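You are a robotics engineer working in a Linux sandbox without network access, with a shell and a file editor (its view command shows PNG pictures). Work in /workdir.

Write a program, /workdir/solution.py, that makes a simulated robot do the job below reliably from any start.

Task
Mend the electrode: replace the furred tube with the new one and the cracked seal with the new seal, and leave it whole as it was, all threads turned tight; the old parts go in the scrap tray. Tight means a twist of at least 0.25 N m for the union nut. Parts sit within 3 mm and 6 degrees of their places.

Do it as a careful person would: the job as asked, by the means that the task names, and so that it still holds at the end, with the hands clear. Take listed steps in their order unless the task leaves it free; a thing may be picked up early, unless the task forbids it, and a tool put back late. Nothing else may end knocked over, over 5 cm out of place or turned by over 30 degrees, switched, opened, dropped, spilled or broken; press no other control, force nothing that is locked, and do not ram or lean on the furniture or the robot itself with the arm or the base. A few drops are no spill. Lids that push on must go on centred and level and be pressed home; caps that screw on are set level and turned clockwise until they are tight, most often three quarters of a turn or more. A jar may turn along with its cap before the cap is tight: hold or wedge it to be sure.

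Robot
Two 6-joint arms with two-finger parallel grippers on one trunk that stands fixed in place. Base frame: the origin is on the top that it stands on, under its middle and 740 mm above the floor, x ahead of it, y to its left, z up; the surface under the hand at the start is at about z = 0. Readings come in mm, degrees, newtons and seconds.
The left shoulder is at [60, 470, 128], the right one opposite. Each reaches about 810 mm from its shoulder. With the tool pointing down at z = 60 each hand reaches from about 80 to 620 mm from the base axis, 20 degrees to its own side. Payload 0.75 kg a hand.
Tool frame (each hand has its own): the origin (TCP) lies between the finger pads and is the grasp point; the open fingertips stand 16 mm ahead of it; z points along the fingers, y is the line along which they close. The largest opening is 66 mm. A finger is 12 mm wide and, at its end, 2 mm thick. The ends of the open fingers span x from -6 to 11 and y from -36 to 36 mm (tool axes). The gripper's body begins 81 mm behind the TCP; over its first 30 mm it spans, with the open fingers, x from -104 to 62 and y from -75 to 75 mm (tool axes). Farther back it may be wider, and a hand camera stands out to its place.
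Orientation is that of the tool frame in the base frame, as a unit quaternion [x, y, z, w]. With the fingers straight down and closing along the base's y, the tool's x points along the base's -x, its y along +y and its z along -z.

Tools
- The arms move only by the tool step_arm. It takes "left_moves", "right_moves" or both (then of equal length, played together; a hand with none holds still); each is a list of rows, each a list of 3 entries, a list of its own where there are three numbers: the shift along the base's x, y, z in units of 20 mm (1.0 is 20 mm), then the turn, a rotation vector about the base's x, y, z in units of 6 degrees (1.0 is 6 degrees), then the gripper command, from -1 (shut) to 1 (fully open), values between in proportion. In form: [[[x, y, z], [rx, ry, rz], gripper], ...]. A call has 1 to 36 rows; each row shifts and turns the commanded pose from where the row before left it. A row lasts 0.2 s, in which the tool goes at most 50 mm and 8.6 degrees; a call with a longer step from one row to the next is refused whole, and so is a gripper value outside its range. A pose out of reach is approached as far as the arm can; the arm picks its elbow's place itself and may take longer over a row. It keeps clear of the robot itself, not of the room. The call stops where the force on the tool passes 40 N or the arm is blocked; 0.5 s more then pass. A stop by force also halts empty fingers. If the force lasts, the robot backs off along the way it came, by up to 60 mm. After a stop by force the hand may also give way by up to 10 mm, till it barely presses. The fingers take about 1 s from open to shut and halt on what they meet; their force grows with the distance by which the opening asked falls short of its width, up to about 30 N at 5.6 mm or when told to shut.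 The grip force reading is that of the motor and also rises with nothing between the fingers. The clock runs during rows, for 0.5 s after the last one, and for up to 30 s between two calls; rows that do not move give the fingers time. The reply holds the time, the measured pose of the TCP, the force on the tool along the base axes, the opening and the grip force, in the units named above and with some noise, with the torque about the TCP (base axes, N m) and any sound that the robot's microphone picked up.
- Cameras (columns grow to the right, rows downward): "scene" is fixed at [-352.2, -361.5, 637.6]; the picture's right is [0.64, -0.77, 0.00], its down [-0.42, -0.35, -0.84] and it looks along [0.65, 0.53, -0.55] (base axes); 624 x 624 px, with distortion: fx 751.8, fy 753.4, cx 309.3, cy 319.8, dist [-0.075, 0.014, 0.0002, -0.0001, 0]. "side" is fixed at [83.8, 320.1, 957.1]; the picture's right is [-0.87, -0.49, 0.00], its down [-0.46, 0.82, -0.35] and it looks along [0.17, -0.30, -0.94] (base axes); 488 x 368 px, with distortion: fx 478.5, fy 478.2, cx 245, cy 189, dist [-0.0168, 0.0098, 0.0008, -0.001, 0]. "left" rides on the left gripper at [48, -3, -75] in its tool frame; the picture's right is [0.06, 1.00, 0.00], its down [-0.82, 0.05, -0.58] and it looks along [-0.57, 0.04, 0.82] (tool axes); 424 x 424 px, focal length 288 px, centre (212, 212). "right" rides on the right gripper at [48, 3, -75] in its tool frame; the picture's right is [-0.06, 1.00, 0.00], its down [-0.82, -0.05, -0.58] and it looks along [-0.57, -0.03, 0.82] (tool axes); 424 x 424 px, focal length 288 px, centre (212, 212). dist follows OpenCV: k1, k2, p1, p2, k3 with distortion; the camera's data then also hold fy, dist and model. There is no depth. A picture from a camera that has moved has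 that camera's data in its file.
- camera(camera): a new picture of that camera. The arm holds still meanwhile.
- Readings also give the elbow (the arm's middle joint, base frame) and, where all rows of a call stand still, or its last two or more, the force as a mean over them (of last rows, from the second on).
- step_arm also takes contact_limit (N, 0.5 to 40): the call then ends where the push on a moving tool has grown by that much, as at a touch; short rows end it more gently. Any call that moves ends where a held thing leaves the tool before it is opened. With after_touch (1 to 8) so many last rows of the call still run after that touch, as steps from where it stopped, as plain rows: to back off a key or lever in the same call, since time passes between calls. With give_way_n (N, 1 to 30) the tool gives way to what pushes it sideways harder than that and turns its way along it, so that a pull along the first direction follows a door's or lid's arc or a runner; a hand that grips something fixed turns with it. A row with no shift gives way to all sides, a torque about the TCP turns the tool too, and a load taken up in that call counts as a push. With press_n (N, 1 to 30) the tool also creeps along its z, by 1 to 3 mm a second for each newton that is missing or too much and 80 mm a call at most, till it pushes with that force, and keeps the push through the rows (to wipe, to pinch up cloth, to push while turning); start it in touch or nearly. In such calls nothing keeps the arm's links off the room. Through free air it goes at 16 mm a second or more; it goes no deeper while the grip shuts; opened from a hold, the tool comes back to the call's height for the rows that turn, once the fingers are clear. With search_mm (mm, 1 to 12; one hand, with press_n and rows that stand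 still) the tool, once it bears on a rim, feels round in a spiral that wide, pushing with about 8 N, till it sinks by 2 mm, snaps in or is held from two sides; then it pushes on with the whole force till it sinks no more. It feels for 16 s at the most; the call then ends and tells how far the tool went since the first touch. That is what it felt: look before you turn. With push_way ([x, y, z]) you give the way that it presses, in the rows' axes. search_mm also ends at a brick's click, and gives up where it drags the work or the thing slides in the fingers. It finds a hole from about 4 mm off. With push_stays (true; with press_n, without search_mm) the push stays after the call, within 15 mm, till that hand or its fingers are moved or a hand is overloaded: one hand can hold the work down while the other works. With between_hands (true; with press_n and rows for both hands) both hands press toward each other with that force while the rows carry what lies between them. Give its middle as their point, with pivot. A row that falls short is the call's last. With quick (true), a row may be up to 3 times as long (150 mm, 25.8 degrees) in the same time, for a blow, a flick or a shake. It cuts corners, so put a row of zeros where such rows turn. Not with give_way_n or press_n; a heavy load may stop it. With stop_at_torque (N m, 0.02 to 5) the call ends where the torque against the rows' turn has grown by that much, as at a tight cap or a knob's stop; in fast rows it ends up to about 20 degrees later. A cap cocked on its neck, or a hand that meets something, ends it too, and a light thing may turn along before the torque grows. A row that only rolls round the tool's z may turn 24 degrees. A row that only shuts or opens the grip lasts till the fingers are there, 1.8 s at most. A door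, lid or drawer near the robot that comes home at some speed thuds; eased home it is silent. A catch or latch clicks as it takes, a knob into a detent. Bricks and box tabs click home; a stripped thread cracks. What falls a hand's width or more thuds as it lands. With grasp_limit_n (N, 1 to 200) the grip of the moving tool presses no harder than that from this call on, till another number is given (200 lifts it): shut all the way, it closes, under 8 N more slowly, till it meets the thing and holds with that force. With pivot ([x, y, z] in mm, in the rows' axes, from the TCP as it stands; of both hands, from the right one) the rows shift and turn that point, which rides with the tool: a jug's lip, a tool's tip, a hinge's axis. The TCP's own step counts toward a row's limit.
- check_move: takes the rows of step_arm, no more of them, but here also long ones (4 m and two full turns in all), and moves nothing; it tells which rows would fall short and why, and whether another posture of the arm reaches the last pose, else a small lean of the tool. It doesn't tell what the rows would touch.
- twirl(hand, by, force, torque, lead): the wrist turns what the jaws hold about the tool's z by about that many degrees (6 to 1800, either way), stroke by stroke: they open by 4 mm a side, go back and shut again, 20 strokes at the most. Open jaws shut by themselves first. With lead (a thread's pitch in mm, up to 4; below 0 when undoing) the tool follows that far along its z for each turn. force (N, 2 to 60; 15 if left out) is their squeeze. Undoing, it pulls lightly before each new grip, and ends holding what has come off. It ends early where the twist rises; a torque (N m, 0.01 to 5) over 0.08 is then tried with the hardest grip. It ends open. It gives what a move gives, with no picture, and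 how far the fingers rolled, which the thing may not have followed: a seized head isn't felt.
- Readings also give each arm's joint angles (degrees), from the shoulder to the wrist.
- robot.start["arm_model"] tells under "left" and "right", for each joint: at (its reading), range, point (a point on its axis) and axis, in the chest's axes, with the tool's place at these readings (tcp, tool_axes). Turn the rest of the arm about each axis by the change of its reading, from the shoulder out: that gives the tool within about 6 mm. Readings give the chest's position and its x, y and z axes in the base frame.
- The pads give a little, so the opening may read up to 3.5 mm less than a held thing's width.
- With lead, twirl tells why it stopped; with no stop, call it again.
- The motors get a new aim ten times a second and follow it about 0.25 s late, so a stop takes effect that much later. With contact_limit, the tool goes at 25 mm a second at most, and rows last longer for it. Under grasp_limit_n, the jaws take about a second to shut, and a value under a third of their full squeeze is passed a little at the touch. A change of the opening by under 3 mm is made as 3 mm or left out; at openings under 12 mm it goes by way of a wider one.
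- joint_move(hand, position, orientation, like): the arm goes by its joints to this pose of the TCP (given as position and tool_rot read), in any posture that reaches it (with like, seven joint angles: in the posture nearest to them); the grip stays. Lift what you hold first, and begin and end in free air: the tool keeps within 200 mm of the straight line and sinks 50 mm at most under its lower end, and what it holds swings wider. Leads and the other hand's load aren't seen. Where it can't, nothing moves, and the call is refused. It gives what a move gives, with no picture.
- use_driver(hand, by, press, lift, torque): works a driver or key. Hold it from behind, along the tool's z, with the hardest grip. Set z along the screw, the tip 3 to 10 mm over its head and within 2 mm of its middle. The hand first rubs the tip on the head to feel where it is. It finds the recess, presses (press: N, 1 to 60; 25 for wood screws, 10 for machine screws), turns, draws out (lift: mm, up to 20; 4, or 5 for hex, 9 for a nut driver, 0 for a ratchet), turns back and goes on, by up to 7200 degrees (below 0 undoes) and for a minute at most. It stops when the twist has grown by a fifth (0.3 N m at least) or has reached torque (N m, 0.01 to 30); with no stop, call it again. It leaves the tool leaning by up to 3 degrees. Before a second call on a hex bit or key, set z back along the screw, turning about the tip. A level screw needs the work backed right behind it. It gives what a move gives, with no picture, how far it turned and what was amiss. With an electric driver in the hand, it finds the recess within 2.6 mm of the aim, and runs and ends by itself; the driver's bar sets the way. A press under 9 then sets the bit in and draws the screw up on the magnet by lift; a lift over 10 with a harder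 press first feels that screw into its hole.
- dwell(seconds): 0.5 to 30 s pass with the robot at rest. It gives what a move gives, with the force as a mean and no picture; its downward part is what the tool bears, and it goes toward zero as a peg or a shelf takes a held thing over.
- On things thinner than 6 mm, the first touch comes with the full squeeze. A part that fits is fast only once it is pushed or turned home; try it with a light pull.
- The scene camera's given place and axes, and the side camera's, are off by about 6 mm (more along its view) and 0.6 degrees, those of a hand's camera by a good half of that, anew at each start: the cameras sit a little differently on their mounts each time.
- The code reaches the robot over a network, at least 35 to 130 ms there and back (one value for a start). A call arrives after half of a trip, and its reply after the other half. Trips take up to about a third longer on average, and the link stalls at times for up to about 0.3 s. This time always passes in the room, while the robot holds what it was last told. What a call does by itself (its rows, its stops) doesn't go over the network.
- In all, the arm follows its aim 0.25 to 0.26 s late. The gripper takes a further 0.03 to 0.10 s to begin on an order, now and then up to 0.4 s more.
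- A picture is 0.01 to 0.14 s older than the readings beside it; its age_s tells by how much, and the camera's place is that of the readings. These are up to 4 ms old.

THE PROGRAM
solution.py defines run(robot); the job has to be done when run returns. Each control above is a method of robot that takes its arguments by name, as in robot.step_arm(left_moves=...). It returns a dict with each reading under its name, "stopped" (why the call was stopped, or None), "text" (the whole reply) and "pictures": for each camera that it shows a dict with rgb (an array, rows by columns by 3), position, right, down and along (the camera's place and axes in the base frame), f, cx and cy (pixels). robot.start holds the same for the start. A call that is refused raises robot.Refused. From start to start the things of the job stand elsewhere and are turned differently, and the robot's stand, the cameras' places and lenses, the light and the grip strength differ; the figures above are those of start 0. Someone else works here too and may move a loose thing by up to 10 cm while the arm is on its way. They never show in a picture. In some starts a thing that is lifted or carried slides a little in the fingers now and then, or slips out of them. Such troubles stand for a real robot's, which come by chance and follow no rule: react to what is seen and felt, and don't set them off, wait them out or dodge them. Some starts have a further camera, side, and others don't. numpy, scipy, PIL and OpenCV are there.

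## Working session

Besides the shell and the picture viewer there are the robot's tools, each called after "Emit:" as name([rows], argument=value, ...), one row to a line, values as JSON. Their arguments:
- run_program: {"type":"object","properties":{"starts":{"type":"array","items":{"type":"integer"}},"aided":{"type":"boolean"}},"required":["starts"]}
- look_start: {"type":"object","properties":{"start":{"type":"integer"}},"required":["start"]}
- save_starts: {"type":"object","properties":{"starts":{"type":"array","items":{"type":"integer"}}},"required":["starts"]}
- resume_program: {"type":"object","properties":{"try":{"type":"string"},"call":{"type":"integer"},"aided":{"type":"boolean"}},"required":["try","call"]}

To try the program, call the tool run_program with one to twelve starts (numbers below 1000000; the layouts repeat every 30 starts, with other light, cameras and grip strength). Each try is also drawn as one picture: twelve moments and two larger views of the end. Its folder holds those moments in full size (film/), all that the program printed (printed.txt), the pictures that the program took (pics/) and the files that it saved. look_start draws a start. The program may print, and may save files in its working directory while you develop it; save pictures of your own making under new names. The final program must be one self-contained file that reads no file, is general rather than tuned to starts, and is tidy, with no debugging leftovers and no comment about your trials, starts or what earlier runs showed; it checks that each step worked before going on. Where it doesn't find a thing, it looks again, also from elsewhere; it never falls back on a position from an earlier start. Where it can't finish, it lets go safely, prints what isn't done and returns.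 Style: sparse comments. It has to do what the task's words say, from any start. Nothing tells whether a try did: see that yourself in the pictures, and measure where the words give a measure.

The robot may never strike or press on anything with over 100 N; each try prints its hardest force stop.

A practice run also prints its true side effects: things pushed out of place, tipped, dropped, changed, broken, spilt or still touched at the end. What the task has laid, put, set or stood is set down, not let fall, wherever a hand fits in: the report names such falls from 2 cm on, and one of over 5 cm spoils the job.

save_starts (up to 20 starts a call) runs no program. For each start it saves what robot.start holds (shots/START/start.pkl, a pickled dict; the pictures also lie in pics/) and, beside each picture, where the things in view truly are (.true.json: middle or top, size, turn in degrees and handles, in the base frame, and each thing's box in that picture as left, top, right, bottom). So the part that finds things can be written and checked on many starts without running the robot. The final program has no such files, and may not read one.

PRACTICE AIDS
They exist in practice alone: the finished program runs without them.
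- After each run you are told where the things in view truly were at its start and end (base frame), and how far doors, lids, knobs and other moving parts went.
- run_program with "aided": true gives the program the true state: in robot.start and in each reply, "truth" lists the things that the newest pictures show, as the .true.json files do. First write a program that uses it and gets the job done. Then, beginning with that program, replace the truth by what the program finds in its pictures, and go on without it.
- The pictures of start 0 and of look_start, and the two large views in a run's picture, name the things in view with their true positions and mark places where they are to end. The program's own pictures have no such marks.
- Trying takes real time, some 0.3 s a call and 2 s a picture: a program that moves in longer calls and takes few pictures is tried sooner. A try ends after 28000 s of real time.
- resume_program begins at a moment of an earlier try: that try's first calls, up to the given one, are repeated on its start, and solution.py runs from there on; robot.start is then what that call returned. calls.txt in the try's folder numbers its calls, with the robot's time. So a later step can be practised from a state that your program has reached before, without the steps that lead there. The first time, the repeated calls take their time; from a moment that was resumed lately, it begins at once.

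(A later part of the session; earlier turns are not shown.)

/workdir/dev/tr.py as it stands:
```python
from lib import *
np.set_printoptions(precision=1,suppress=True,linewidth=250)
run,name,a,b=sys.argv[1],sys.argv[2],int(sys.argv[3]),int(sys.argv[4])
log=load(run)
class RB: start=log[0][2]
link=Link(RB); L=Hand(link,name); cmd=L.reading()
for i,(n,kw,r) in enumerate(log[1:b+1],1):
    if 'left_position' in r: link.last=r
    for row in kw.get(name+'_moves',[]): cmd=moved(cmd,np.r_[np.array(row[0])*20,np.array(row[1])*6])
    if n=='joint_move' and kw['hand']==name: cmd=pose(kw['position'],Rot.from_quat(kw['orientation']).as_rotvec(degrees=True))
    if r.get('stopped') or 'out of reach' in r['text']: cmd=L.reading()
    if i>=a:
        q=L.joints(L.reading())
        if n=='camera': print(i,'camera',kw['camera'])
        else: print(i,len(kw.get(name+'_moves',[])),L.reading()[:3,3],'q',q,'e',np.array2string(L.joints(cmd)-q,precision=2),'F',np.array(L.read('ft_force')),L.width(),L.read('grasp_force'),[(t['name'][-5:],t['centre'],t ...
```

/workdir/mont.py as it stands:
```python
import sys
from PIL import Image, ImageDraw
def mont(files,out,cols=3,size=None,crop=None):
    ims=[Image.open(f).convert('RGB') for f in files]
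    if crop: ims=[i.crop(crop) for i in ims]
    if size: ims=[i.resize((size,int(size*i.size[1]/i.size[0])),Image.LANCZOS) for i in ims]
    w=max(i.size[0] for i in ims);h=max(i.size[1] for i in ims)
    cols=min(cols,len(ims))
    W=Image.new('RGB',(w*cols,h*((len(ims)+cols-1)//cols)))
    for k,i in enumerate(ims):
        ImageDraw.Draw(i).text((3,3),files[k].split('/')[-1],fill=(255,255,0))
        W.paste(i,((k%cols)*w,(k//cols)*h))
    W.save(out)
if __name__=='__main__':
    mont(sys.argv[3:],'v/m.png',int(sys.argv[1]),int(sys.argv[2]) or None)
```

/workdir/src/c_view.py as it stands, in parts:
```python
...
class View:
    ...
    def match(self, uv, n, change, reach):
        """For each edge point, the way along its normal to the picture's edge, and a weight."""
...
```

```bash
cd /workdir; cut -c1-330 runs/035_start164/notes.txt | sed -n 8,60p; cd dev; python tr.py 035_start164 left 54 86 tip shank nut | cut -c1-420
```

```text
11 ===== undo_nut 13.7
15 first holder 0.95 173.24 [14.7, 11.59, 0.0]
18 sight holder 2 0.95 216.42 [1.8, 1.13, -0.62, -2.48, 0.99, 0.1]  tube[240, -162, 49] t0 seal[242, -209, 17] t0 nut[260, 0, 91] t0
20 sight holder 2 0.92 210.94 [1.91, 0.41, -0.97, -2.61, 1.07, 0.67]  tube[240, -162, 49] t0 seal[242, -209, 17] t0 nut[260, 0, 91] t0
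55 sight holder 2 0.71 164.36 [2.53, 0.11, 0.86, -2.49, 1.19, 0.92]  tube[240, -162, 49] t0 seal[242, -209, 17] t0 nut[260, 0, 98] t0
55 spot union nut 0.62 98.08 [-0.02, 0.02, 72.98] 0.04 tube[240, -162, 49] t0 seal[242, -209, 17] t0 nut[260, 0, 98] t0
55 nut 6.98 nut[260, 0, 98] t0
55 ===== park_head 95.0
59 sight holder 2 0.83 158.95 [2.51, 0.26, 1.52, -2.42, 1.21, 0.63]  tube[240, -162, 49] t0 seal[242, -209, 17] t0 nut[260, 0, 98] t0
62 sight holder 2 0.89 157.1 [2.45, 0.48, 0.76, -2.48, 1.26, 0.63]  tube[240, -162, 49] t0 seal[242, -209, 17] t0 nut[260, 0, 98] t0
62 spot union nut 0.62 89.3 [0.03, 0.04, 73.04] 0.06 tube[240, -162, 49] t0 seal[242, -209, 17] t0 nut[260, 0, 98] t0
62 nut 7.04 nut[260, 0, 98] t0
64 sight holder 2 0.84 140.05 [2.64, 0.33, 1.21, -2.46, 1.2, 0.6]  tube[240, -162, 49] t0 seal[242, -209, 17] t0 nut[260, 0, 98] t0
70 took head 19.6 9.6 [0.0, 0.9, -1.49, -0.21, -0.26, -0.79] tube[240, -162, 49] t0 seal[242, -209, 17] t0 nut[260, 0, 98] t0
75 MOVED electrode shank [258.0, 0.0, 163.0] -> [260.0, 0.0, 113.0] 0 hands [346.5, 241.6, 230.5] [256.4, -332.6, 322.7]
75 MOVED spatter guard [259.0, 0.0, 171.0] -> [260.0, 1.0, 129.0] 0 hands [346.5, 241.6, 230.5] [256.4, -332.6, 322.7]
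75 MOVED union nut [259.0, -1.0, 140.0] -> [260.0, 0.0, 98.0] 0 hands [346.5, 241.6, 230.5] [256.4, -332.6, 322.7]
75 HEARD ['heard: pop']
77 held 20 0.15 [-20.31, -0.35, 1.42, -0.15, -13.34, 0.02]
77 sight rest 2 0.95 201.32 [2.99, 1.1, 1.32, -3.07, -0.13, 1.06] [-7.24, 4.82, 58.61] shank[260, 0, 113] t0
79 held 20 0.14 [-17.49, -0.52, 0.45, 0.14, -11.47, -0.02]
79 sight rest 2 0.93 218.42 [3.32, 1.61, 1.08, -3.17, -0.07, 1.28] [1.15, 1.4, 32.97] shank[260, 0, 113] t0
81 held 20 0.14 [-1.25, 0.04, -4.27, 0.12, 0.63, -0.0]
81 sight rest 2 0.96 221.7 [3.1, 1.45, 1.54, -3.08, -0.06, 1.32] [0.32, 0.27, 30.44] shank[260, 0, 113] t0
82 lower [0.95, -1.24, 26.24] 0.23 [1.0, -2.3, 5.8] shank[260, 0, 113] t0
83 lower [1.68, -0.45, 24.04] 0.28 [6.3, -3.4, 4.5] shank[260, 0, 113] t0
84 lower [0.18, -0.85, 23.44] 0.28 [4.8, -4.9, 3.8] shank[260, 0, 113] t0
85 lower [-1.22, 0.05, 19.44] 0.28 [2.7, -1.7, 5.6] shank[260, 0, 113] t0
86 lower [-1.82, 0.47, 14.84] 0.2 [-0.8, -0.8, 4.7] shank[260, 0, 113] t0
87 lower [1.14, -0.34, 10.34] 0.1 [0.8, -3.1, 5.5] shank[260, 0, 113] t0
88 lower [0.92, 1.0, 6.94] 0.03 [8.1, -5.6, 2.3] shank[260, 0, 113] t0
89 lower [0.28, -0.95, 6.84] 0.28 [3.7, -3.3, 2.5] shank[260, 0, 113] t0
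90 lower [-0.37, 1.19, 4.74] 0.09 [6.2, -6.0, 2.9] shank[260, 0, 113] t0
93 MOVED electrode tip [351.0, 234.0, 72.0] -> [207.0, 238.0, 10.0] 96 hands [353.7, 236.7, 85.4] [256.3, -332.7, 322.8]
94 MOVED electrode tip [207.0, 238.0, 10.0] -> [204.0, 224.0, 10.0] 96 hands [353.4, 236.1, 85.8] [256.3, -332.7, 322.8]
96 sight rest 2 0.97 268.12 [2.91, 1.24, 2.02, -2.95, -0.05, 1.25]  tube[240, -162, 49] t0 seal[242, -209, 17] t0 nut[260, 0, 98] t0
96 spot head 0.03 4.5 [-0.11, 0.51, 5.05] 0.47 tube[240, -162, 49] t0 seal[242, -209, 17] t0 nut[260, 0, 98] t0
96 RETRY the head is not where it was tube[240, -162, 49] t0 seal[242, -209, 17] t0 shank[260, 0, 113] t0 guard[260, 1, 129] t0 nut[260, 0, 98] t0 tip[204, 224, 10] t96 tray[370, -200, 13] t0 holder[260, 0, 43] t0 leaflet[593, -52, 133] t0
104 sight rest 2 0.97 264.14 [3.25, 0.55, 1.99, -2.95, -0.12, 1.15]  tube[240, -162, 49] t0 seal[242, -209, 17] t0 nut[260, 0, 98] t0
104 spot head 0.06 8.24 [-0.42, 0.18, 5.71] 1.14 tube[240, -162, 49] t0 seal[242, -209, 17] t0 nut[260, 0, 98] t0
104 RETRY the head is not where it was tube[240, -162, 49] t0 seal[242, -209, 17] t0 shank[260, 0, 113] t0 guard[260, 1, 129] t0 nut[260, 0, 98] t0 tip[204, 224, 10] t96 tray[370, -200, 13] t0 holder[260, 0, 43] t0 leaflet[593, -52, 133] t0
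109 sight rest 2 0.97 265.4 [2.81, 0.55, 2.11, -2.91, -0.02, 1.06]  tube[240, -162, 49] t0 seal[242, -209, 17] t0 nut[260, 0, 98] t0
109 spot head 0.08 9.54 [-0.14, 0.89, 5.67] 1.71 tube[240, -162, 49] t0 seal[242, -209, 17] t0 nut[260, 0, 98] t0
109 RETRY the head is not where it was tube[240, -162, 49] t0 seal[242, -209, 17] t0 shank[260, 0, 113] t0 guard[260, 1, 129] t0 nut[260, 0, 98] t0 tip[204, 224, 10] t96 tray[370, -200, 13] t0 holder[260, 0, 43] t0 leaflet[593, -52, 133] t0
114 sight rest 2 0.97 263.32 [2.85, 0.81, 1.87, -3.02, 0.01, 0.95]  tube[240, -162, 49] t0 seal[242, -209, 17] t0 nut[260, 0, 98] t0
114 spot head 0.07 8.57 [-0.06, 0.13, 5.66] 0.26 tube[240, -162, 49] t0 seal[242, -209, 17] t0 nut[260, 0, 98] t0
114 RETRY the head is not where it was tube[240, -162, 49] t0 seal[242, -209, 17] t0 shank[260, 0, 113] t0 guard[260, 1, 129] t0 nut[260, 0, 98] t0 tip[204, 224, 10] t96 tray[370, -200, 13] t0 holder[260, 0, 43] t0 leaflet[593, -52, 133] t0
54 4 [268.5   5.7 135.2] q [66.7 24.9 73.3 -2.3 72.7  0.6] e [ 0.19 -2.52  0.23 -0.01 -0.55 -0.  ] F [  9.1 -18.2   2.3] 66.0 0.1 [('shank', [260.0, 0.0, 113.0], 0), ('n nut', [260.0, 0.0, 98.0], 0), ('e tip', [260.0, 0.0, 162.0], 0)]  
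55 camera left
56 6 [268.5   4.9 204. ] q [66.7 25.2 59.6 -2.1 86.8 -0.1] e [-0.02 -0.3  -2.07 -0.01  1.1  -0.12] F [-6.5 16.  -9.1] 66.0 0.1 [('shank', [260.0, 0.0, 113.0], 0), ('n nut', [260.0, 0.0, 98.0], 0), ('e tip', [260.0, 0.0, 162.0], 0)]  
57 2 [263.6  11.1 209.4] q [66.9 17.7 71.2 -2.  75.4  0. ] e [ 0.18 -2.48  0.19 -0.09 -0.35  0.03] F [  8.5 -17.    5.4] 66.0 0.1 [('shank', [260.0, 0.0, 113.0], 0), ('n nut', [260.0, 0.0, 98.0], 0), ('e tip', [260.0, 0.0, 162.0], 0)]  
58 2 [262.6  12.  180.6] q [66.9 17.5 77.  -2.1 69.6  0.3] e [ 0.01 -2.03 -0.04 -0.21 -0.29  0.04] F [  7.3 -15.2   4.4] 66.0 0.1 [('shank', [260.0, 0.0, 113.0], 0), ('n nut', [260.0, 0.0, 98.0], 0), ('e tip', [260.0, 0.0, 162.0], 0)]  
59 camera left
60 1 [262.5  12.1 180.2] q [66.9 17.5 77.1 -2.1 69.5  0.3] e [ 0.   -2.01 -0.15 -0.2  -0.21 -0.17] F [ 4.  -8.5  1.8] 66.0 0.0 [('shank', [260.0, 0.0, 113.0], 0), ('n nut', [260.0, 0.0, 98.0], 0), ('e tip', [260.0, 0.0, 162.0], 0)]  
61 1 [266.3   3.3 176.4] q [67.  23.8 67.2 -2.2 79.   0.5] e [-0.08 -0.3  -0.91 -0.07  0.37 -0.05] F [-6.8 15.9 -7.5] 66.0 0.1 [('shank', [260.0, 0.0, 113.0], 0), ('n nut', [260.0, 0.0, 98.0], 0), ('e tip', [260.0, 0.0, 162.0], 0)]  
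62 camera left
63 6 [266.1   4.9 167.3] q [67.  19.6 76.4 -2.4 68.5  1.2] e [-0.05 -0.47  0.06  0.03 -0.49 -0.41] F [ 3.1 -4.7  5.2] 66.0 0.1 [('shank', [260.0, 0.0, 113.0], 0), ('n nut', [260.0, 0.0, 98.0], 0), ('e tip', [260.0, 0.0, 162.0], 0)]  
64 camera left
65 2 [266.1   4.7 157.9] q [67.  19.7 78.1 -2.4 66.3  1.2] e [-0.09 -1.97  0.3   0.11 -0.6  -0.58] F [  7.5 -14.4   4.3] 34.8 0.1 [('shank', [260.0, 0.0, 113.0], 0), ('n nut', [260.0, 0.0, 98.0], 0), ('e tip', [260.0, 0.0, 162.0], 0)]  
66 1 [266.    5.  158.3] q [67.  19.6 78.1 -2.5 66.5  1.3] e [-0.04 -0.77 -1.36  0.11  0.71 -0.07] F [-4.4 11.5 -6.8] 34.8 0.0 [('shank', [260.0, 0.0, 113.0], 0), ('n nut', [260.0, 0.0, 98.0], 0), ('e tip', [260.0, 0.0, 162.0], 0)]  
67 1 [265.8   5.6 158.7] q [67.  19.6 78.  -2.6 66.7  1.6] e [-0.02 -0.77 -1.4   0.08  0.61 -0.29] F [-3.9 10.7 -7.1] 34.8 0.1 [('shank', [260.0, 0.0, 113.0], 0), ('n nut', [260.0, 0.0, 98.0], 0), ('e tip', [260.0, 0.0, 162.0], 0)]  
68 1 [266.    5.1 160.7] q [67.  19.6 77.6 -2.5 67.   1.7] e [ 0.03 -0.82 -1.06 -0.1   0.3  -0.09] F [-3.4  7.5 -4.5] 34.8 0.1 [('shank', [260.0, 0.0, 113.0], 0), ('n nut', [260.0, 0.0, 98.0], 0), ('e tip', [260.0, 0.0, 162.0], 0)]  
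69 1 [266.1   4.8 160.9] q [67.  19.6 77.6 -2.6 67.   1.7] e [-0.03 -0.8  -0.6   0.08  0.11 -0.05] F [ 0.5 -0.8  3. ] 34.8 0.0 [('shank', [260.0, 0.0, 113.0], 0), ('n nut', [260.0, 0.0, 98.0], 0), ('e tip', [260.0, 0.0, 162.0], 0)]  
70 3 [266.    4.5 161.2] q [67.  19.6 77.6 -2.5 67.   1.7] e [-0.02 -0.8  -0.56 -0.03  0.13 -0.01] F [-1.3  2.6  0.8] 19.6 9.6 [('shank', [260.0, 0.0, 113.0], 0), ('n nut', [260.0, 0.0, 98.0], 0), ('e tip', [260.0, 0.0, 162.0], 0)]  
71 3 [266.    4.5 161.2] q [67.  19.6 77.6 -2.5 67.   1.7] e [-0.02 -0.8  -0.56 -0.03  0.13 -0.01] F [-1.9  3.5  0.7] 19.2 32.8 [('shank', [260.0, 0.0, 113.0], 0), ('n nut', [260.0, 0.0, 98.0], 0), ('e tip', [260.0, 0.0, 162.0], 0)]  
72 6 [266.2   4.9 179.2] q [67.  19.7 73.9 -2.4 71.2  1.5] e [-0.04 -2.02 -1.64  0.02  0.7  -0.18] F [ -2.3   5.7 -11.5] 18.8 30.7 [('shank', [260.0, 1.0, 119.0], 0), ('n nut', [260.0, 0.0, 98.0], 0), ('e tip', [259.0, 1.0, 168.0], 0)]  
73 6 [266.2   4.1 224.1] q [67.  20.6 63.8 -2.1 81.2  0.9] e [ 0.02 -0.8  -1.52 -0.13  0.32 -0.01] F [ -9.   18.8 -14.6] 18.8 30.8 [('shank', [259.0, 0.0, 164.0], 0), ('n nut', [259.0, -1.0, 142.0], 0), ('e tip', [259.0, 0.0, 213.0], 0)]  
74 1 [266.2   2.8 222.8] q [67.  21.5 62.4 -2.  82.5  0.9] e [ 0.01 -1.15 -0.95 -0.16  0.1  -0.03] F [ -9.7  18.5 -14.6] 18.8 31.0 [('shank', [258.0, 0.0, 163.0], 1), ('n nut', [259.0, -1.0, 140.0], 1), ('e tip', [259.0, -1.0, 211.0], 1)]  
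75 12 [346.5 241.6 230.5] q [ 39.8  -9.1 101.4  -2.4  71.7   1.3] e [-0.09 -1.69 -0.02  0.14 -0.22 -0.04] F [ 9.5 -7.7  6. ] 18.8 31.2 [('shank', [260.0, 0.0, 113.0], 0), ('n nut', [260.0, 0.0, 98.0], 0), ('e tip', [342.0, 237.0, 217.0], 26)]  ['heard: pop']
76 6 [346.2 240.9 153.7] q [ 39.9  -6.5 113.4  -2.6  57.3   2.2] e [ 0.21  0.05  0.13 -0.31 -0.44  0.09] F [ 2.1 -0.9  6.4] 18.8 30.9 [('shank', [260.0, 0.0, 113.0], 0), ('n nut', [260.0, 0.0, 98.0], 0), ('e tip', [343.0, 237.0, 140.0], 25)]  
77 camera left
78 5 [354.3 236.2 128.3] q [ 39.9  -3.  114.6  -3.4  53.    2.9] e [ 0.1  -0.04 -0.07  0.14 -0.22 -0.18] F [ 1.7 -1.5  6.2] 18.8 30.8 [('shank', [260.0, 0.0, 113.0], 0), ('n nut', [260.0, 0.0, 98.0], 0), ('e tip', [351.0, 233.0, 114.0], 25)]  
79 camera left
80 1 [353.6 235.6 125.3] q [ 39.9  -3.  115.2  -3.   52.1   2.3] e [ 0.04 -0.85 -0.18  0.26 -0.07 -0.28] F [ 6.4 -5.7  4. ] 18.8 31.0 [('shank', [260.0, 0.0, 113.0], 0), ('n nut', [260.0, 0.0, 98.0], 0), ('e tip', [350.0, 232.0, 112.0], 25)]  
81 camera left
82 2 [354.3 234.3 121.1] q [ 39.9  -2.5 115.5  -3.   51.2   2.5] e [ 0.19 -0.17  0.01 -0.28 -0.08  0.09] F [ 1.  -2.3  5.8] 18.8 30.9 [('shank', [260.0, 0.0, 113.0], 0), ('n nut', [260.0, 0.0, 98.0], 0), ('e tip', [351.0, 231.0, 107.0], 25)]  
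83 2 [354.6 235.  118.9] q [ 39.9  -2.4 115.9  -3.2  50.6   2.5] e [ 0.12 -1.07  0.34 -0.13 -0.28  0.11] F [ 6.3 -3.4  4.5] 18.8 30.7 [('shank', [260.0, 0.0, 113.0], 0), ('n nut', [260.0, 0.0, 98.0], 0), ('e tip', [351.0, 231.0, 105.0], 25)]  
84 2 [353.1 234.6 118.3] q [ 40.1  -2.5 116.2  -3.3  50.5   2.8] e [ 0.05 -1.18  0.57  0.04 -0.59 -0.12] F [ 4.8 -4.9  3.8] 18.8 31.1 [('shank', [260.0, 0.0, 113.0], 0), ('n nut', [260.0, 0.0, 98.0], 0), ('e tip', [350.0, 231.0, 104.0], 25)]  
85 2 [351.7 235.5 114.3] q [ 40.2  -2.5 117.   -3.3  49.6   2.9] e [-0.26 -0.31  0.16  0.1  -0.31 -0.31] F [ 2.7 -1.7  5.6] 18.8 30.8 [('shank', [260.0, 0.0, 113.0], 0), ('n nut', [260.0, 0.0, 98.0], 0), ('e tip', [349.0, 232.0, 100.0], 25)]  
86 2 [351.8 235.5 109.7] q [ 40.1  -1.9 117.1  -3.3  49.3   2.9] e [-0.37 -0.2   0.03  0.04 -0.37 -0.31] F [-0.8 -0.8  4.7] 18.8 31.2 [('shank', [260.0, 0.0, 113.0], 0), ('n nut', [260.0, 0.0, 98.0], 0), ('e tip', [349.0, 232.0, 96.0], 25)]  
```

```bash
cd /workdir; grep -nE "=====|RETRY|AGAIN|SEARCH|STOP|MOVED|amiss" runs/035_start170/notes.txt | cut -c1-250
```

```text
1:0 ===== survey 0.0
16:29 ===== undo_nut 36.3
24:78 ===== park_head 125.1
47:124 ===== scrap_tube 175.8
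56:155 ===== scrap_seal 217.8
65:185 ===== fit_tube 254.1
94:232 ===== fit_seal 308.8
119:272 amiss 0.6 seal[160, 150, 85] t0
120:272 ===== return_head 354.0
149:319 RETRY the head is not down in the holder tube[159, 151, 83] t0 seal[160, 150, 85] t0 shank[159, 150, 113] t0 guard[159, 150, 129] t0 nut[160, 150, 98] t0 tip[159, 150, 162] t0 holder[160, 150, 43] t0 leaflet[502, 93, 133] t0 tray[270, -54, 13
165:352 AGAIN
173:358 AGAIN
181:365 AGAIN
189:374 SEARCH [5.92, -2.53, 124.53] ['the left tool went since the first touch: [5.2, -0.2, -1.2]'] shank[167, 149, 171] t2
190:374 AGAIN
191:374 RETRY the head does not go into the holder tube[162, 148, 82] t5 seal[160, 149, 85] t0 shank[167, 149, 171] t2 guard[166, 149, 180] t2 nut[167, 148, 149] t2 tip[167, 151, 220] t2 holder[160, 150, 43] t0 leaflet[502, 93, 133] t0 tray[270, -54,
201:387 AGAIN
209:394 AGAIN
217:401 AGAIN
225:414 STOP step_arm stopped in row 3 (left hand): it sank and bears again, or is held from two sides; the commanded pose is now the measured one
226:414 SEARCH [0.1, -2.45, 85.5] ['the left tool went since the first touch: [-0.5, -3.8, -40.0]', 'stopped in row 3 (left hand): it sank and bears again, or is held from two sides; the commanded pose is now the measured one'] shank[161, 149, 132] t
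244:438 ===== tighten_nut 536.2
251:480 STOP step_arm stopped in row 9 (left hand): the torque grew by the amount asked; the commanded pose is now the measured one
257:487 RETRY the union nut is not where it was tube[160, 150, 83] t0 seal[160, 150, 85] t0 shank[160, 150, 113] t0 guard[160, 150, 121] t0 nut[160, 150, 90] t0 tip[160, 150, 162] t0 holder[160, 150, 43] t0 leaflet[502, 93, 133] t0 tray[270, -54, 13]
260:505 STOP step_arm stopped in row 3 (left hand): the torque grew by the amount asked; the commanded pose is now the measured one
268:513 ===== stand_back 646.3
```

```bash
cd /workdir; sed -n '16,30p;120,160p;244,268p' runs/035_start170/notes.txt | cut -c1-150; ls runs/035_start170/fit_0319* runs/035_start170/fit_0487*
```

```text
29 ===== undo_nut 36.3
33 first holder 0.81 213.43 [-50.98, -11.53, 0.0]
35 first holder 0.64 148.24 [-9.99, 6.28, 0.0]
37 sight holder 2 0.95 197.49 [-12.39, 4.88, -5.23, 6.23, -5.12, 2.75]  tube[140, -12, 49] t0 seal[140, -62, 17] t0 nut[160, 150, 91] t0
39 sight holder 2 0.84 162.86 [-14.44, 6.45, -5.53, 6.44, -4.59, 0.86]  tube[140, -12, 49] t0 seal[140, -62, 17] t0 nut[160, 150, 91] t0
78 sight holder 2 0.79 127.31 [-17.06, 4.46, -9.13, 6.61, -2.82, 0.23]  tube[140, -12, 49] t0 seal[140, -62, 17] t0 nut[159, 150, 98] t0
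78 spot union nut 0.64 101.94 [-0.04, -0.02, 72.86] 0.04 tube[140, -12, 49] t0 seal[140, -62, 17] t0 nut[159, 150, 98] t0
78 nut 6.86 nut[159, 150, 98] t0
78 ===== park_head 125.1
82 sight holder g 0.1 13.1 [-17.06, 4.46, -9.13, 6.61, -2.82, 0.23]  tube[140, -12, 49] t0 seal[140, -62, 17] t0 nut[159, 150, 98] t0
85 sight holder g 0.77 79.72 [-13.82, 3.27, -9.07, 6.52, -2.97, 0.26]  tube[140, -12, 49] t0 seal[140, -62, 17] t0 nut[159, 150, 98] t0
85 spot union nut 0.63 90.19 [-0.05, -0.03, 72.63] 0.14 tube[140, -12, 49] t0 seal[140, -62, 17] t0 nut[159, 150, 98] t0
85 nut 6.63 nut[159, 150, 98] t0
87 sight holder g 0.77 92.82 [-13.93, 3.69, -9.45, 6.51, -3.15, 0.3]  tube[140, -12, 49] t0 seal[140, -62, 17] t0 nut[159, 150, 98] t0
92 took head 19.5 9.5 [-1.54, 0.73, -0.63, 0.44, 0.22, 0.23] tube[140, -12, 49] t0 seal[140, -62, 17] t0 nut[159, 150, 98] t0
272 ===== return_head 354.0
276 sight rest 2 0.96 234.18 [-12.17, 3.1, -8.23, 6.82, 1.99, 1.17]  tube[159, 150, 83] t0 seal[160, 150, 85] t0 nut[250, 381, 31] t0
276 spot head 0.98 119.0 [-0.79, -1.01, 5.61] 0.56 tube[159, 150, 83] t0 seal[160, 150, 85] t0 nut[250, 381, 31] t0
278 sight rest 2 0.96 177.29 [-13.44, 1.04, -7.78, 6.62, 2.2, 0.22]  tube[159, 150, 83] t0 seal[160, 150, 85] t0 nut[250, 381, 31] t0
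285 took head 19.5 9.5 [0.54, 0.65, 0.1, -0.28, -0.07, -0.94] tube[159, 150, 83] t0 seal[160, 150, 85] t0 nut[250, 380, 31] t1
290 held 1 0.9 [-0.52, 1.25, -0.25, -0.95, -0.64, 0.02]
290 sight holder h [-13.93, 3.69, -9.45, 6.51, -3.15, 0.3] [-1.98, 0.74, 137.5] shank[159, 151, 185] t1
292 held 1 0.89 [0.02, -0.02, -0.01, 0.01, 0.01, -0.0]
292 sight holder h [-13.93, 3.69, -9.45, 6.51, -3.15, 0.3] [1.51, -1.4, 134.4] shank[163, 149, 182] t1
298 held 1 0.91 [0.01, 0.04, 0.06, -0.05, -0.01, 0.0]
298 sight holder h [-13.93, 3.69, -9.45, 6.51, -3.15, 0.3] [0.26, 0.59, 129.95] shank[161, 151, 178] t1
299 lower [-0.26, -0.26, 122.05] 0.35 [3.5, -11.9, -0.2] shank[161, 150, 169] t0
300 lower [0.67, -0.3, 115.64] 0.23 [2.5, -9.3, 0.0] shank[161, 150, 163] t1
301 lower [0.34, 0.88, 108.85] 0.39 [3.4, -9.7, -0.1] shank[161, 151, 156] t1
302 lower [-0.31, 0.71, 103.74] 0.23 [2.2, -4.4, -0.1] shank[160, 151, 151] t1
303 lower [0.74, -0.9, 97.74] 0.04 [-0.8, -0.9, 1.4] shank[161, 150, 145] t1
304 lower [0.2, -0.02, 94.24] 0.11 [1.8, -3.5, 1.0] shank[160, 151, 142] t1
306 held 1 0.86 [-0.04, -0.03, -0.08, 0.03, -0.05, -0.0]
306 sight holder h [-13.93, 3.69, -9.45, 6.51, -3.15, 0.3] [-0.25, -0.59, 94.33] shank[160, 150, 141] t1
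308 held 1 0.87 [-0.02, 0.02, 0.05, -0.04, -0.01, 0.0]
308 sight holder h [-13.93, 3.69, -9.45, 6.51, -3.15, 0.3] [-0.05, 0.06, 89.78] shank[160, 151, 137] t1
309 lower [-0.02, -0.02, 83.7] 0.41 [1.8, 0.5, 1.0] shank[159, 150, 131] t1
310 lower [-0.16, 0.37, 76.99] 0.18 [3.3, -9.5, -1.1] shank[159, 151, 124] t1
311 lower [0.36, -0.22, 71.79] 0.18 [-0.4, -0.6, 3.5] shank[159, 150, 119] t1
312 lower [0.23, -0.37, 67.89] 0.07 [2.7, -4.2, 3.4] shank[159, 151, 115] t1
313 lower [0.9, -0.39, 65.48] 0.31 [2.2, -5.6, 6.2] shank[159, 151, 113] t1
319 sight holder g 0.48 66.43 [-16.03, 5.6, -5.0, 6.45, -3.73, 0.75]  tube[159, 151, 83] t0 seal[160, 150, 85] t0 nut[160, 150, 98] t0
319 spot union nut 0.59 87.08 [-0.6, 0.58, 76.24] 0.62 tube[159, 151, 83] t0 seal[160, 150, 85] t0 nut[160, 150, 98] t0
319 nut 10.24 nut[160, 150, 98] t0
319 RETRY the head is not down in the holder tube[159, 151, 83] t0 seal[160, 150, 85] t0 shank[159, 150, 113] t0 guard[159, 150, 129] t0 nut[160, 150,
326 sight holder g 0.57 73.3 [-13.91, 4.79, -5.23, 6.46, -3.73, 0.73]  tube[159, 151, 83] t0 seal[160, 150, 85] t0 nut[160, 150, 98] t0
329 sight holder g 0.69 73.58 [-14.47, 4.79, -7.04, 6.44, -3.66, 0.72]  tube[159, 151, 83] t0 seal[160, 150, 85] t0 nut[160, 150, 98] t0
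329 spot union nut 0.57 79.2 [-0.17, 0.24, 74.71] 0.24 tube[159, 151, 83] t0 seal[160, 150, 85] t0 nut[160, 150, 98] t0
329 nut 8.71 nut[160, 150, 98] t0
331 sight holder g 0.5 56.94 [-14.95, 4.56, -7.28, 6.42, -3.54, 0.7]  tube[159, 151, 83] t0 seal[160, 150, 85] t0 nut[160, 150, 98] t0
337 took head 19.5 10.2 [-0.93, -0.58, -1.0, -0.14, -0.16, 0.19] tube[159, 151, 83] t0 seal[160, 150, 85] t0 nut[160, 150, 98] t0
342 held 1 0.88 [-4.59, -0.96, -1.03, 0.56, -2.58, -0.01]
342 sight holder h [-14.95, 4.56, -7.28, 6.42, -3.54, 0.7] [-2.16, 1.22, 156.01] shank[161, 153, 202] t2
344 held 1 0.91 [-0.04, -0.01, -0.07, 0.0, -0.04, -0.0]
344 sight holder h [-14.95, 4.56, -7.28, 6.42, -3.54, 0.7] [-0.49, -2.44, 130.64] shank[162, 148, 177] t1
349 held 1 0.9 [-0.05, -0.07, -0.06, 0.09, -0.07, -0.0]
438 ===== tighten_nut 536.2
442 sight holder 2 0.94 170.58 [-12.14, 5.58, -5.38, 6.4, -4.72, 2.81]  tube[159, 150, 83] t0 seal[160, 149, 85] t0 nut[160, 150, 98] t0
444 sight holder 2 0.84 164.98 [-14.26, 6.35, -5.22, 6.41, -4.36, 0.93]  tube[159, 150, 83] t0 seal[160, 149, 85] t0 nut[160, 150, 98] t0
453 stroke False -139.2 46.8 [0.03, 0.05, 0.09] [0.14, 1.09, 0.27] nut[161, 150, 96] t1
460 stroke False -139.1 46.8 [0.3, -0.04, 0.03] [-0.32, 2.44, -0.4] nut[160, 151, 95] t1
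467 stroke False -139.4 47.2 [0.03, 0.0, 0.14] [0.95, 1.57, -0.72] nut[160, 151, 93] t0
473 stroke False -139.1 47.6 [0.29, -0.09, 0.11] [0.4, 1.4, -1.32] nut[160, 150, 91] t0
480 STOP step_arm stopped in row 9 (left hand): the torque grew by the amount asked; the commanded pose is now the measured one
480 stroke True 74.9 47.6 [0.11, -0.04, -0.16] [2.59, -0.73, -0.32] nut[160, 150, 90] t0
481 nip 73.3 47.2 [0.16, 0.2, 0.58] nut[160, 150, 90] t0
482 nip 68.0 47.6 [0.11, -0.04, 0.46] nut[160, 150, 90] t0
487 sight holder g 0.11 15.26 [-14.26, 6.35, -5.22, 6.41, -4.36, 0.93]  tube[160, 150, 83] t0 seal[160, 150, 85] t0 nut[160, 150, 90] t0
487 spot union nut 0.19 28.24 [-0.05, -0.06, 68.64] 0.08 tube[160, 150, 83] t0 seal[160, 150, 85] t0 nut[160, 150, 90] t0
487 RETRY the union nut is not where it was tube[160, 150, 83] t0 seal[160, 150, 85] t0 shank[160, 150, 113] t0 guard[160, 150, 121] t0 nut[160, 150, 
494 sight holder 2 0.93 182.3 [-12.82, 5.22, -5.88, 6.51, -4.9, 2.93]  tube[160, 150, 83] t0 seal[160, 150, 85] t0 nut[160, 150, 90] t0
496 sight holder 2 0.83 157.28 [-14.79, 6.15, -5.57, 6.52, -4.49, 0.91]  tube[160, 150, 83] t0 seal[160, 150, 85] t0 nut[160, 150, 90] t0
505 STOP step_arm stopped in row 3 (left hand): the torque grew by the amount asked; the commanded pose is now the measured one
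505 stroke True 153.3 46.8 [-0.25, 0.04, -0.39] [3.17, 0.36, -0.13] nut[160, 150, 90] t0
506 nip 151.3 46.8 [-0.16, -0.27, 0.24] nut[160, 150, 90] t0
507 nip 147.7 46.8 [0.23, -0.15, 0.51] nut[160, 150, 90] t0
508 nip 143.0 47.2 [0.13, -0.1, 0.66] nut[160, 150, 90] t0
513 sight holder 2 0.82 121.51 [-17.27, 5.52, -9.18, 6.15, -3.19, 0.68]  tube[160, 150, 83] t0 seal[160, 150, 85] t0 nut[160, 150, 90] t0
513 spot union nut 0.6 90.56 [-0.05, -0.06, 65.91] 0.1 tube[160, 150, 83] t0 seal[160, 150, 85] t0 nut[160, 150, 90] t0
513 nut -0.09 nut[160, 150, 90] t0
513 ===== stand_back 646.3
runs/035_start170/fit_0319_357.jpg
runs/035_start170/fit_0319_358.jpg
runs/035_start170/fit_0319_359.jpg
runs/035_start170/fit_0319_360.jpg
runs/035_start170/fit_0319_361.jpg
runs/035_start170/fit_0319_362.jpg
runs/035_start170/fit_0319_363.jpg
runs/035_start170/fit_0319_364.jpg
runs/035_start170/fit_0487_407.jpg
runs/035_start170/fit_0487_408.jpg
runs/035_start170/fit_0487_409.jpg
runs/035_start170/fit_0487_410.jpg
runs/035_start170/fit_0487_411.jpg
runs/035_start170/fit_0487_412.jpg
runs/035_start170/fit_0487_413.jpg
runs/035_start170/fit_0487_414.jpg
```

```bash
cd /workdir; R=runs/035_start170; python mont.py 3 600 $(ls $R/fit_0078* | head -1) $(ls $R/fit_0082* | head -1) $(ls $R/fit_0087* | head -1) $R/fit_0319_357.jpg $R/fit_0487_407.jpg $(ls $R/fit_0513* | head -1); cat > dev/t_gl.py <<'EOF'
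import glob,re,numpy as np,collections
S=collections.defaultdict(list)
for f in sorted(glob.glob('/workdir/runs/03*_start*/notes.txt')):
    for l in open(f):
        m=re.match(r'\d+ ===== (\w+)',l)
        if m: step=m.group(1)
        m=re.match(r'(\d+) sight (\w+) (\S+) ([\d.]+) ([\d.]+) ',l)
        if m: S[step,m.group(2),m.group(3)=='g'].append((float(m.group(4)),float(m.group(5)),f.split('/')[-2],m.group(1)))
for k,r in S.items():
    a=np.array([x[:2] for x in r]); print(k,len(r),'share',np.percentile(a[:,0],[0,5,50]).round(2),'count',np.percentile(a[:,1],[0,5,50]).round(0),[(x[2][-7:],x[3],x[0],round(x[1])) for x in r if x[0]<0.55][:9] if k[2] else '')
EOF
python dev/t_gl.py
```

```text
('survey', 'rest', False) 63 share [0.8  0.88 0.94] count [267. 271. 315.] 
('undo_nut', 'holder', False) 189 share [0.68 0.73 0.87] count [123. 136. 188.] 
('park_head', 'holder', False) 150 share [0.74 0.78 0.86] count [106. 118. 135.] 
('park_head', 'rest', False) 231 share [0.69 0.82 0.95] count [119. 140. 227.] 
('scrap_tube', 'holder', False) 124 share [0.57 0.63 0.75] count [160. 171. 230.] 
('scrap_seal', 'holder', False) 124 share [0.58 0.65 0.77] count [198. 208. 256.] 
('fit_tube', 'stand', False) 124 share [0.61 0.76 0.92] count [116. 146. 171.] 
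('fit_tube', 'holder', False) 375 share [0.49 0.65 0.81] count [120. 134. 185.] 
('fit_seal', 'stand', True) 103 share [0.   0.11 0.82] count [ 0.  4. 66.] [('tart110', '199', 0.11, 5), ('tart122', '186', 0.54, 46), ('tart133', '222', 0.5, 65), ('tart133', '224', 0.17, 7), ('tart135', '194', 0.18, 5), ('tart137', '202', 0.31, 42), ('tart140', '219', 0.32, 32), ('tart140', '221', 0.11, 4), ('tart140', '237', 0.38, 37)]
('fit_seal', 'holder', False) 342 share [0.56 0.64 0.78] count [ 97. 117. 156.] 
('return_head', 'rest', False) 104 share [0.69 0.83 0.95] count [144. 165. 229.] 
('return_head', 'holder', True) 130 share [0.38 0.43 0.85] count [26. 30. 67.] [('tart110', '240', 0.38, 35), ('tart110', '242', 0.46, 39), ('tart110', '244', 0.4, 36), ('tart110', '255', 0.53, 47), ('tart140', '293', 0.46, 26), ('tart140', '295', 0.49, 27), ('tart140', '309', 0.47, 29), ('tart140', '325', 0.51, 30), ('tart140', '331', 0.43, 29)]
('return_head', 'holder', False) 50 share [0.67 0.74 0.82] count [113. 115. 137.] 
('tighten_nut', 'holder', False) 156 share [0.69 0.78 0.85] count [109. 134. 180.] 
('park_head', 'holder', True) 39 share [0.1  0.77 0.86] count [ 13.  92. 111.] [('tart170', '82', 0.1, 13)]
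('park_head', 'rest', True) 26 share [0.88 0.9  0.96] count [ 81.  83. 116.] []
('fit_seal', 'stand', False) 122 share [0.65 0.8  0.96] count [ 95. 117. 158.] 
('fit_seal', 'holder', True) 15 share [0.   0.   0.48] count [ 0.  0. 12.] [('tart135', '223', 0.48, 19), ('tart144', '233', 0.0, 0), ('tart144', '235', 0.0, 0), ('tart146', '228', 0.44, 7), ('tart146', '230', 0.0, 0), ('tart146', '266', 0.54, 11), ('tart146', '268', 0.0, 0), ('tart135', '226', 0.53, 13), ('tart148', '229', 0.33, 12)]
('tighten_nut', 'holder', True) 3 share [0.11 0.15 0.47] count [15. 20. 62.] [('tart161', '327', 0.47, 62), ('tart170', '487', 0.11, 15)]
```

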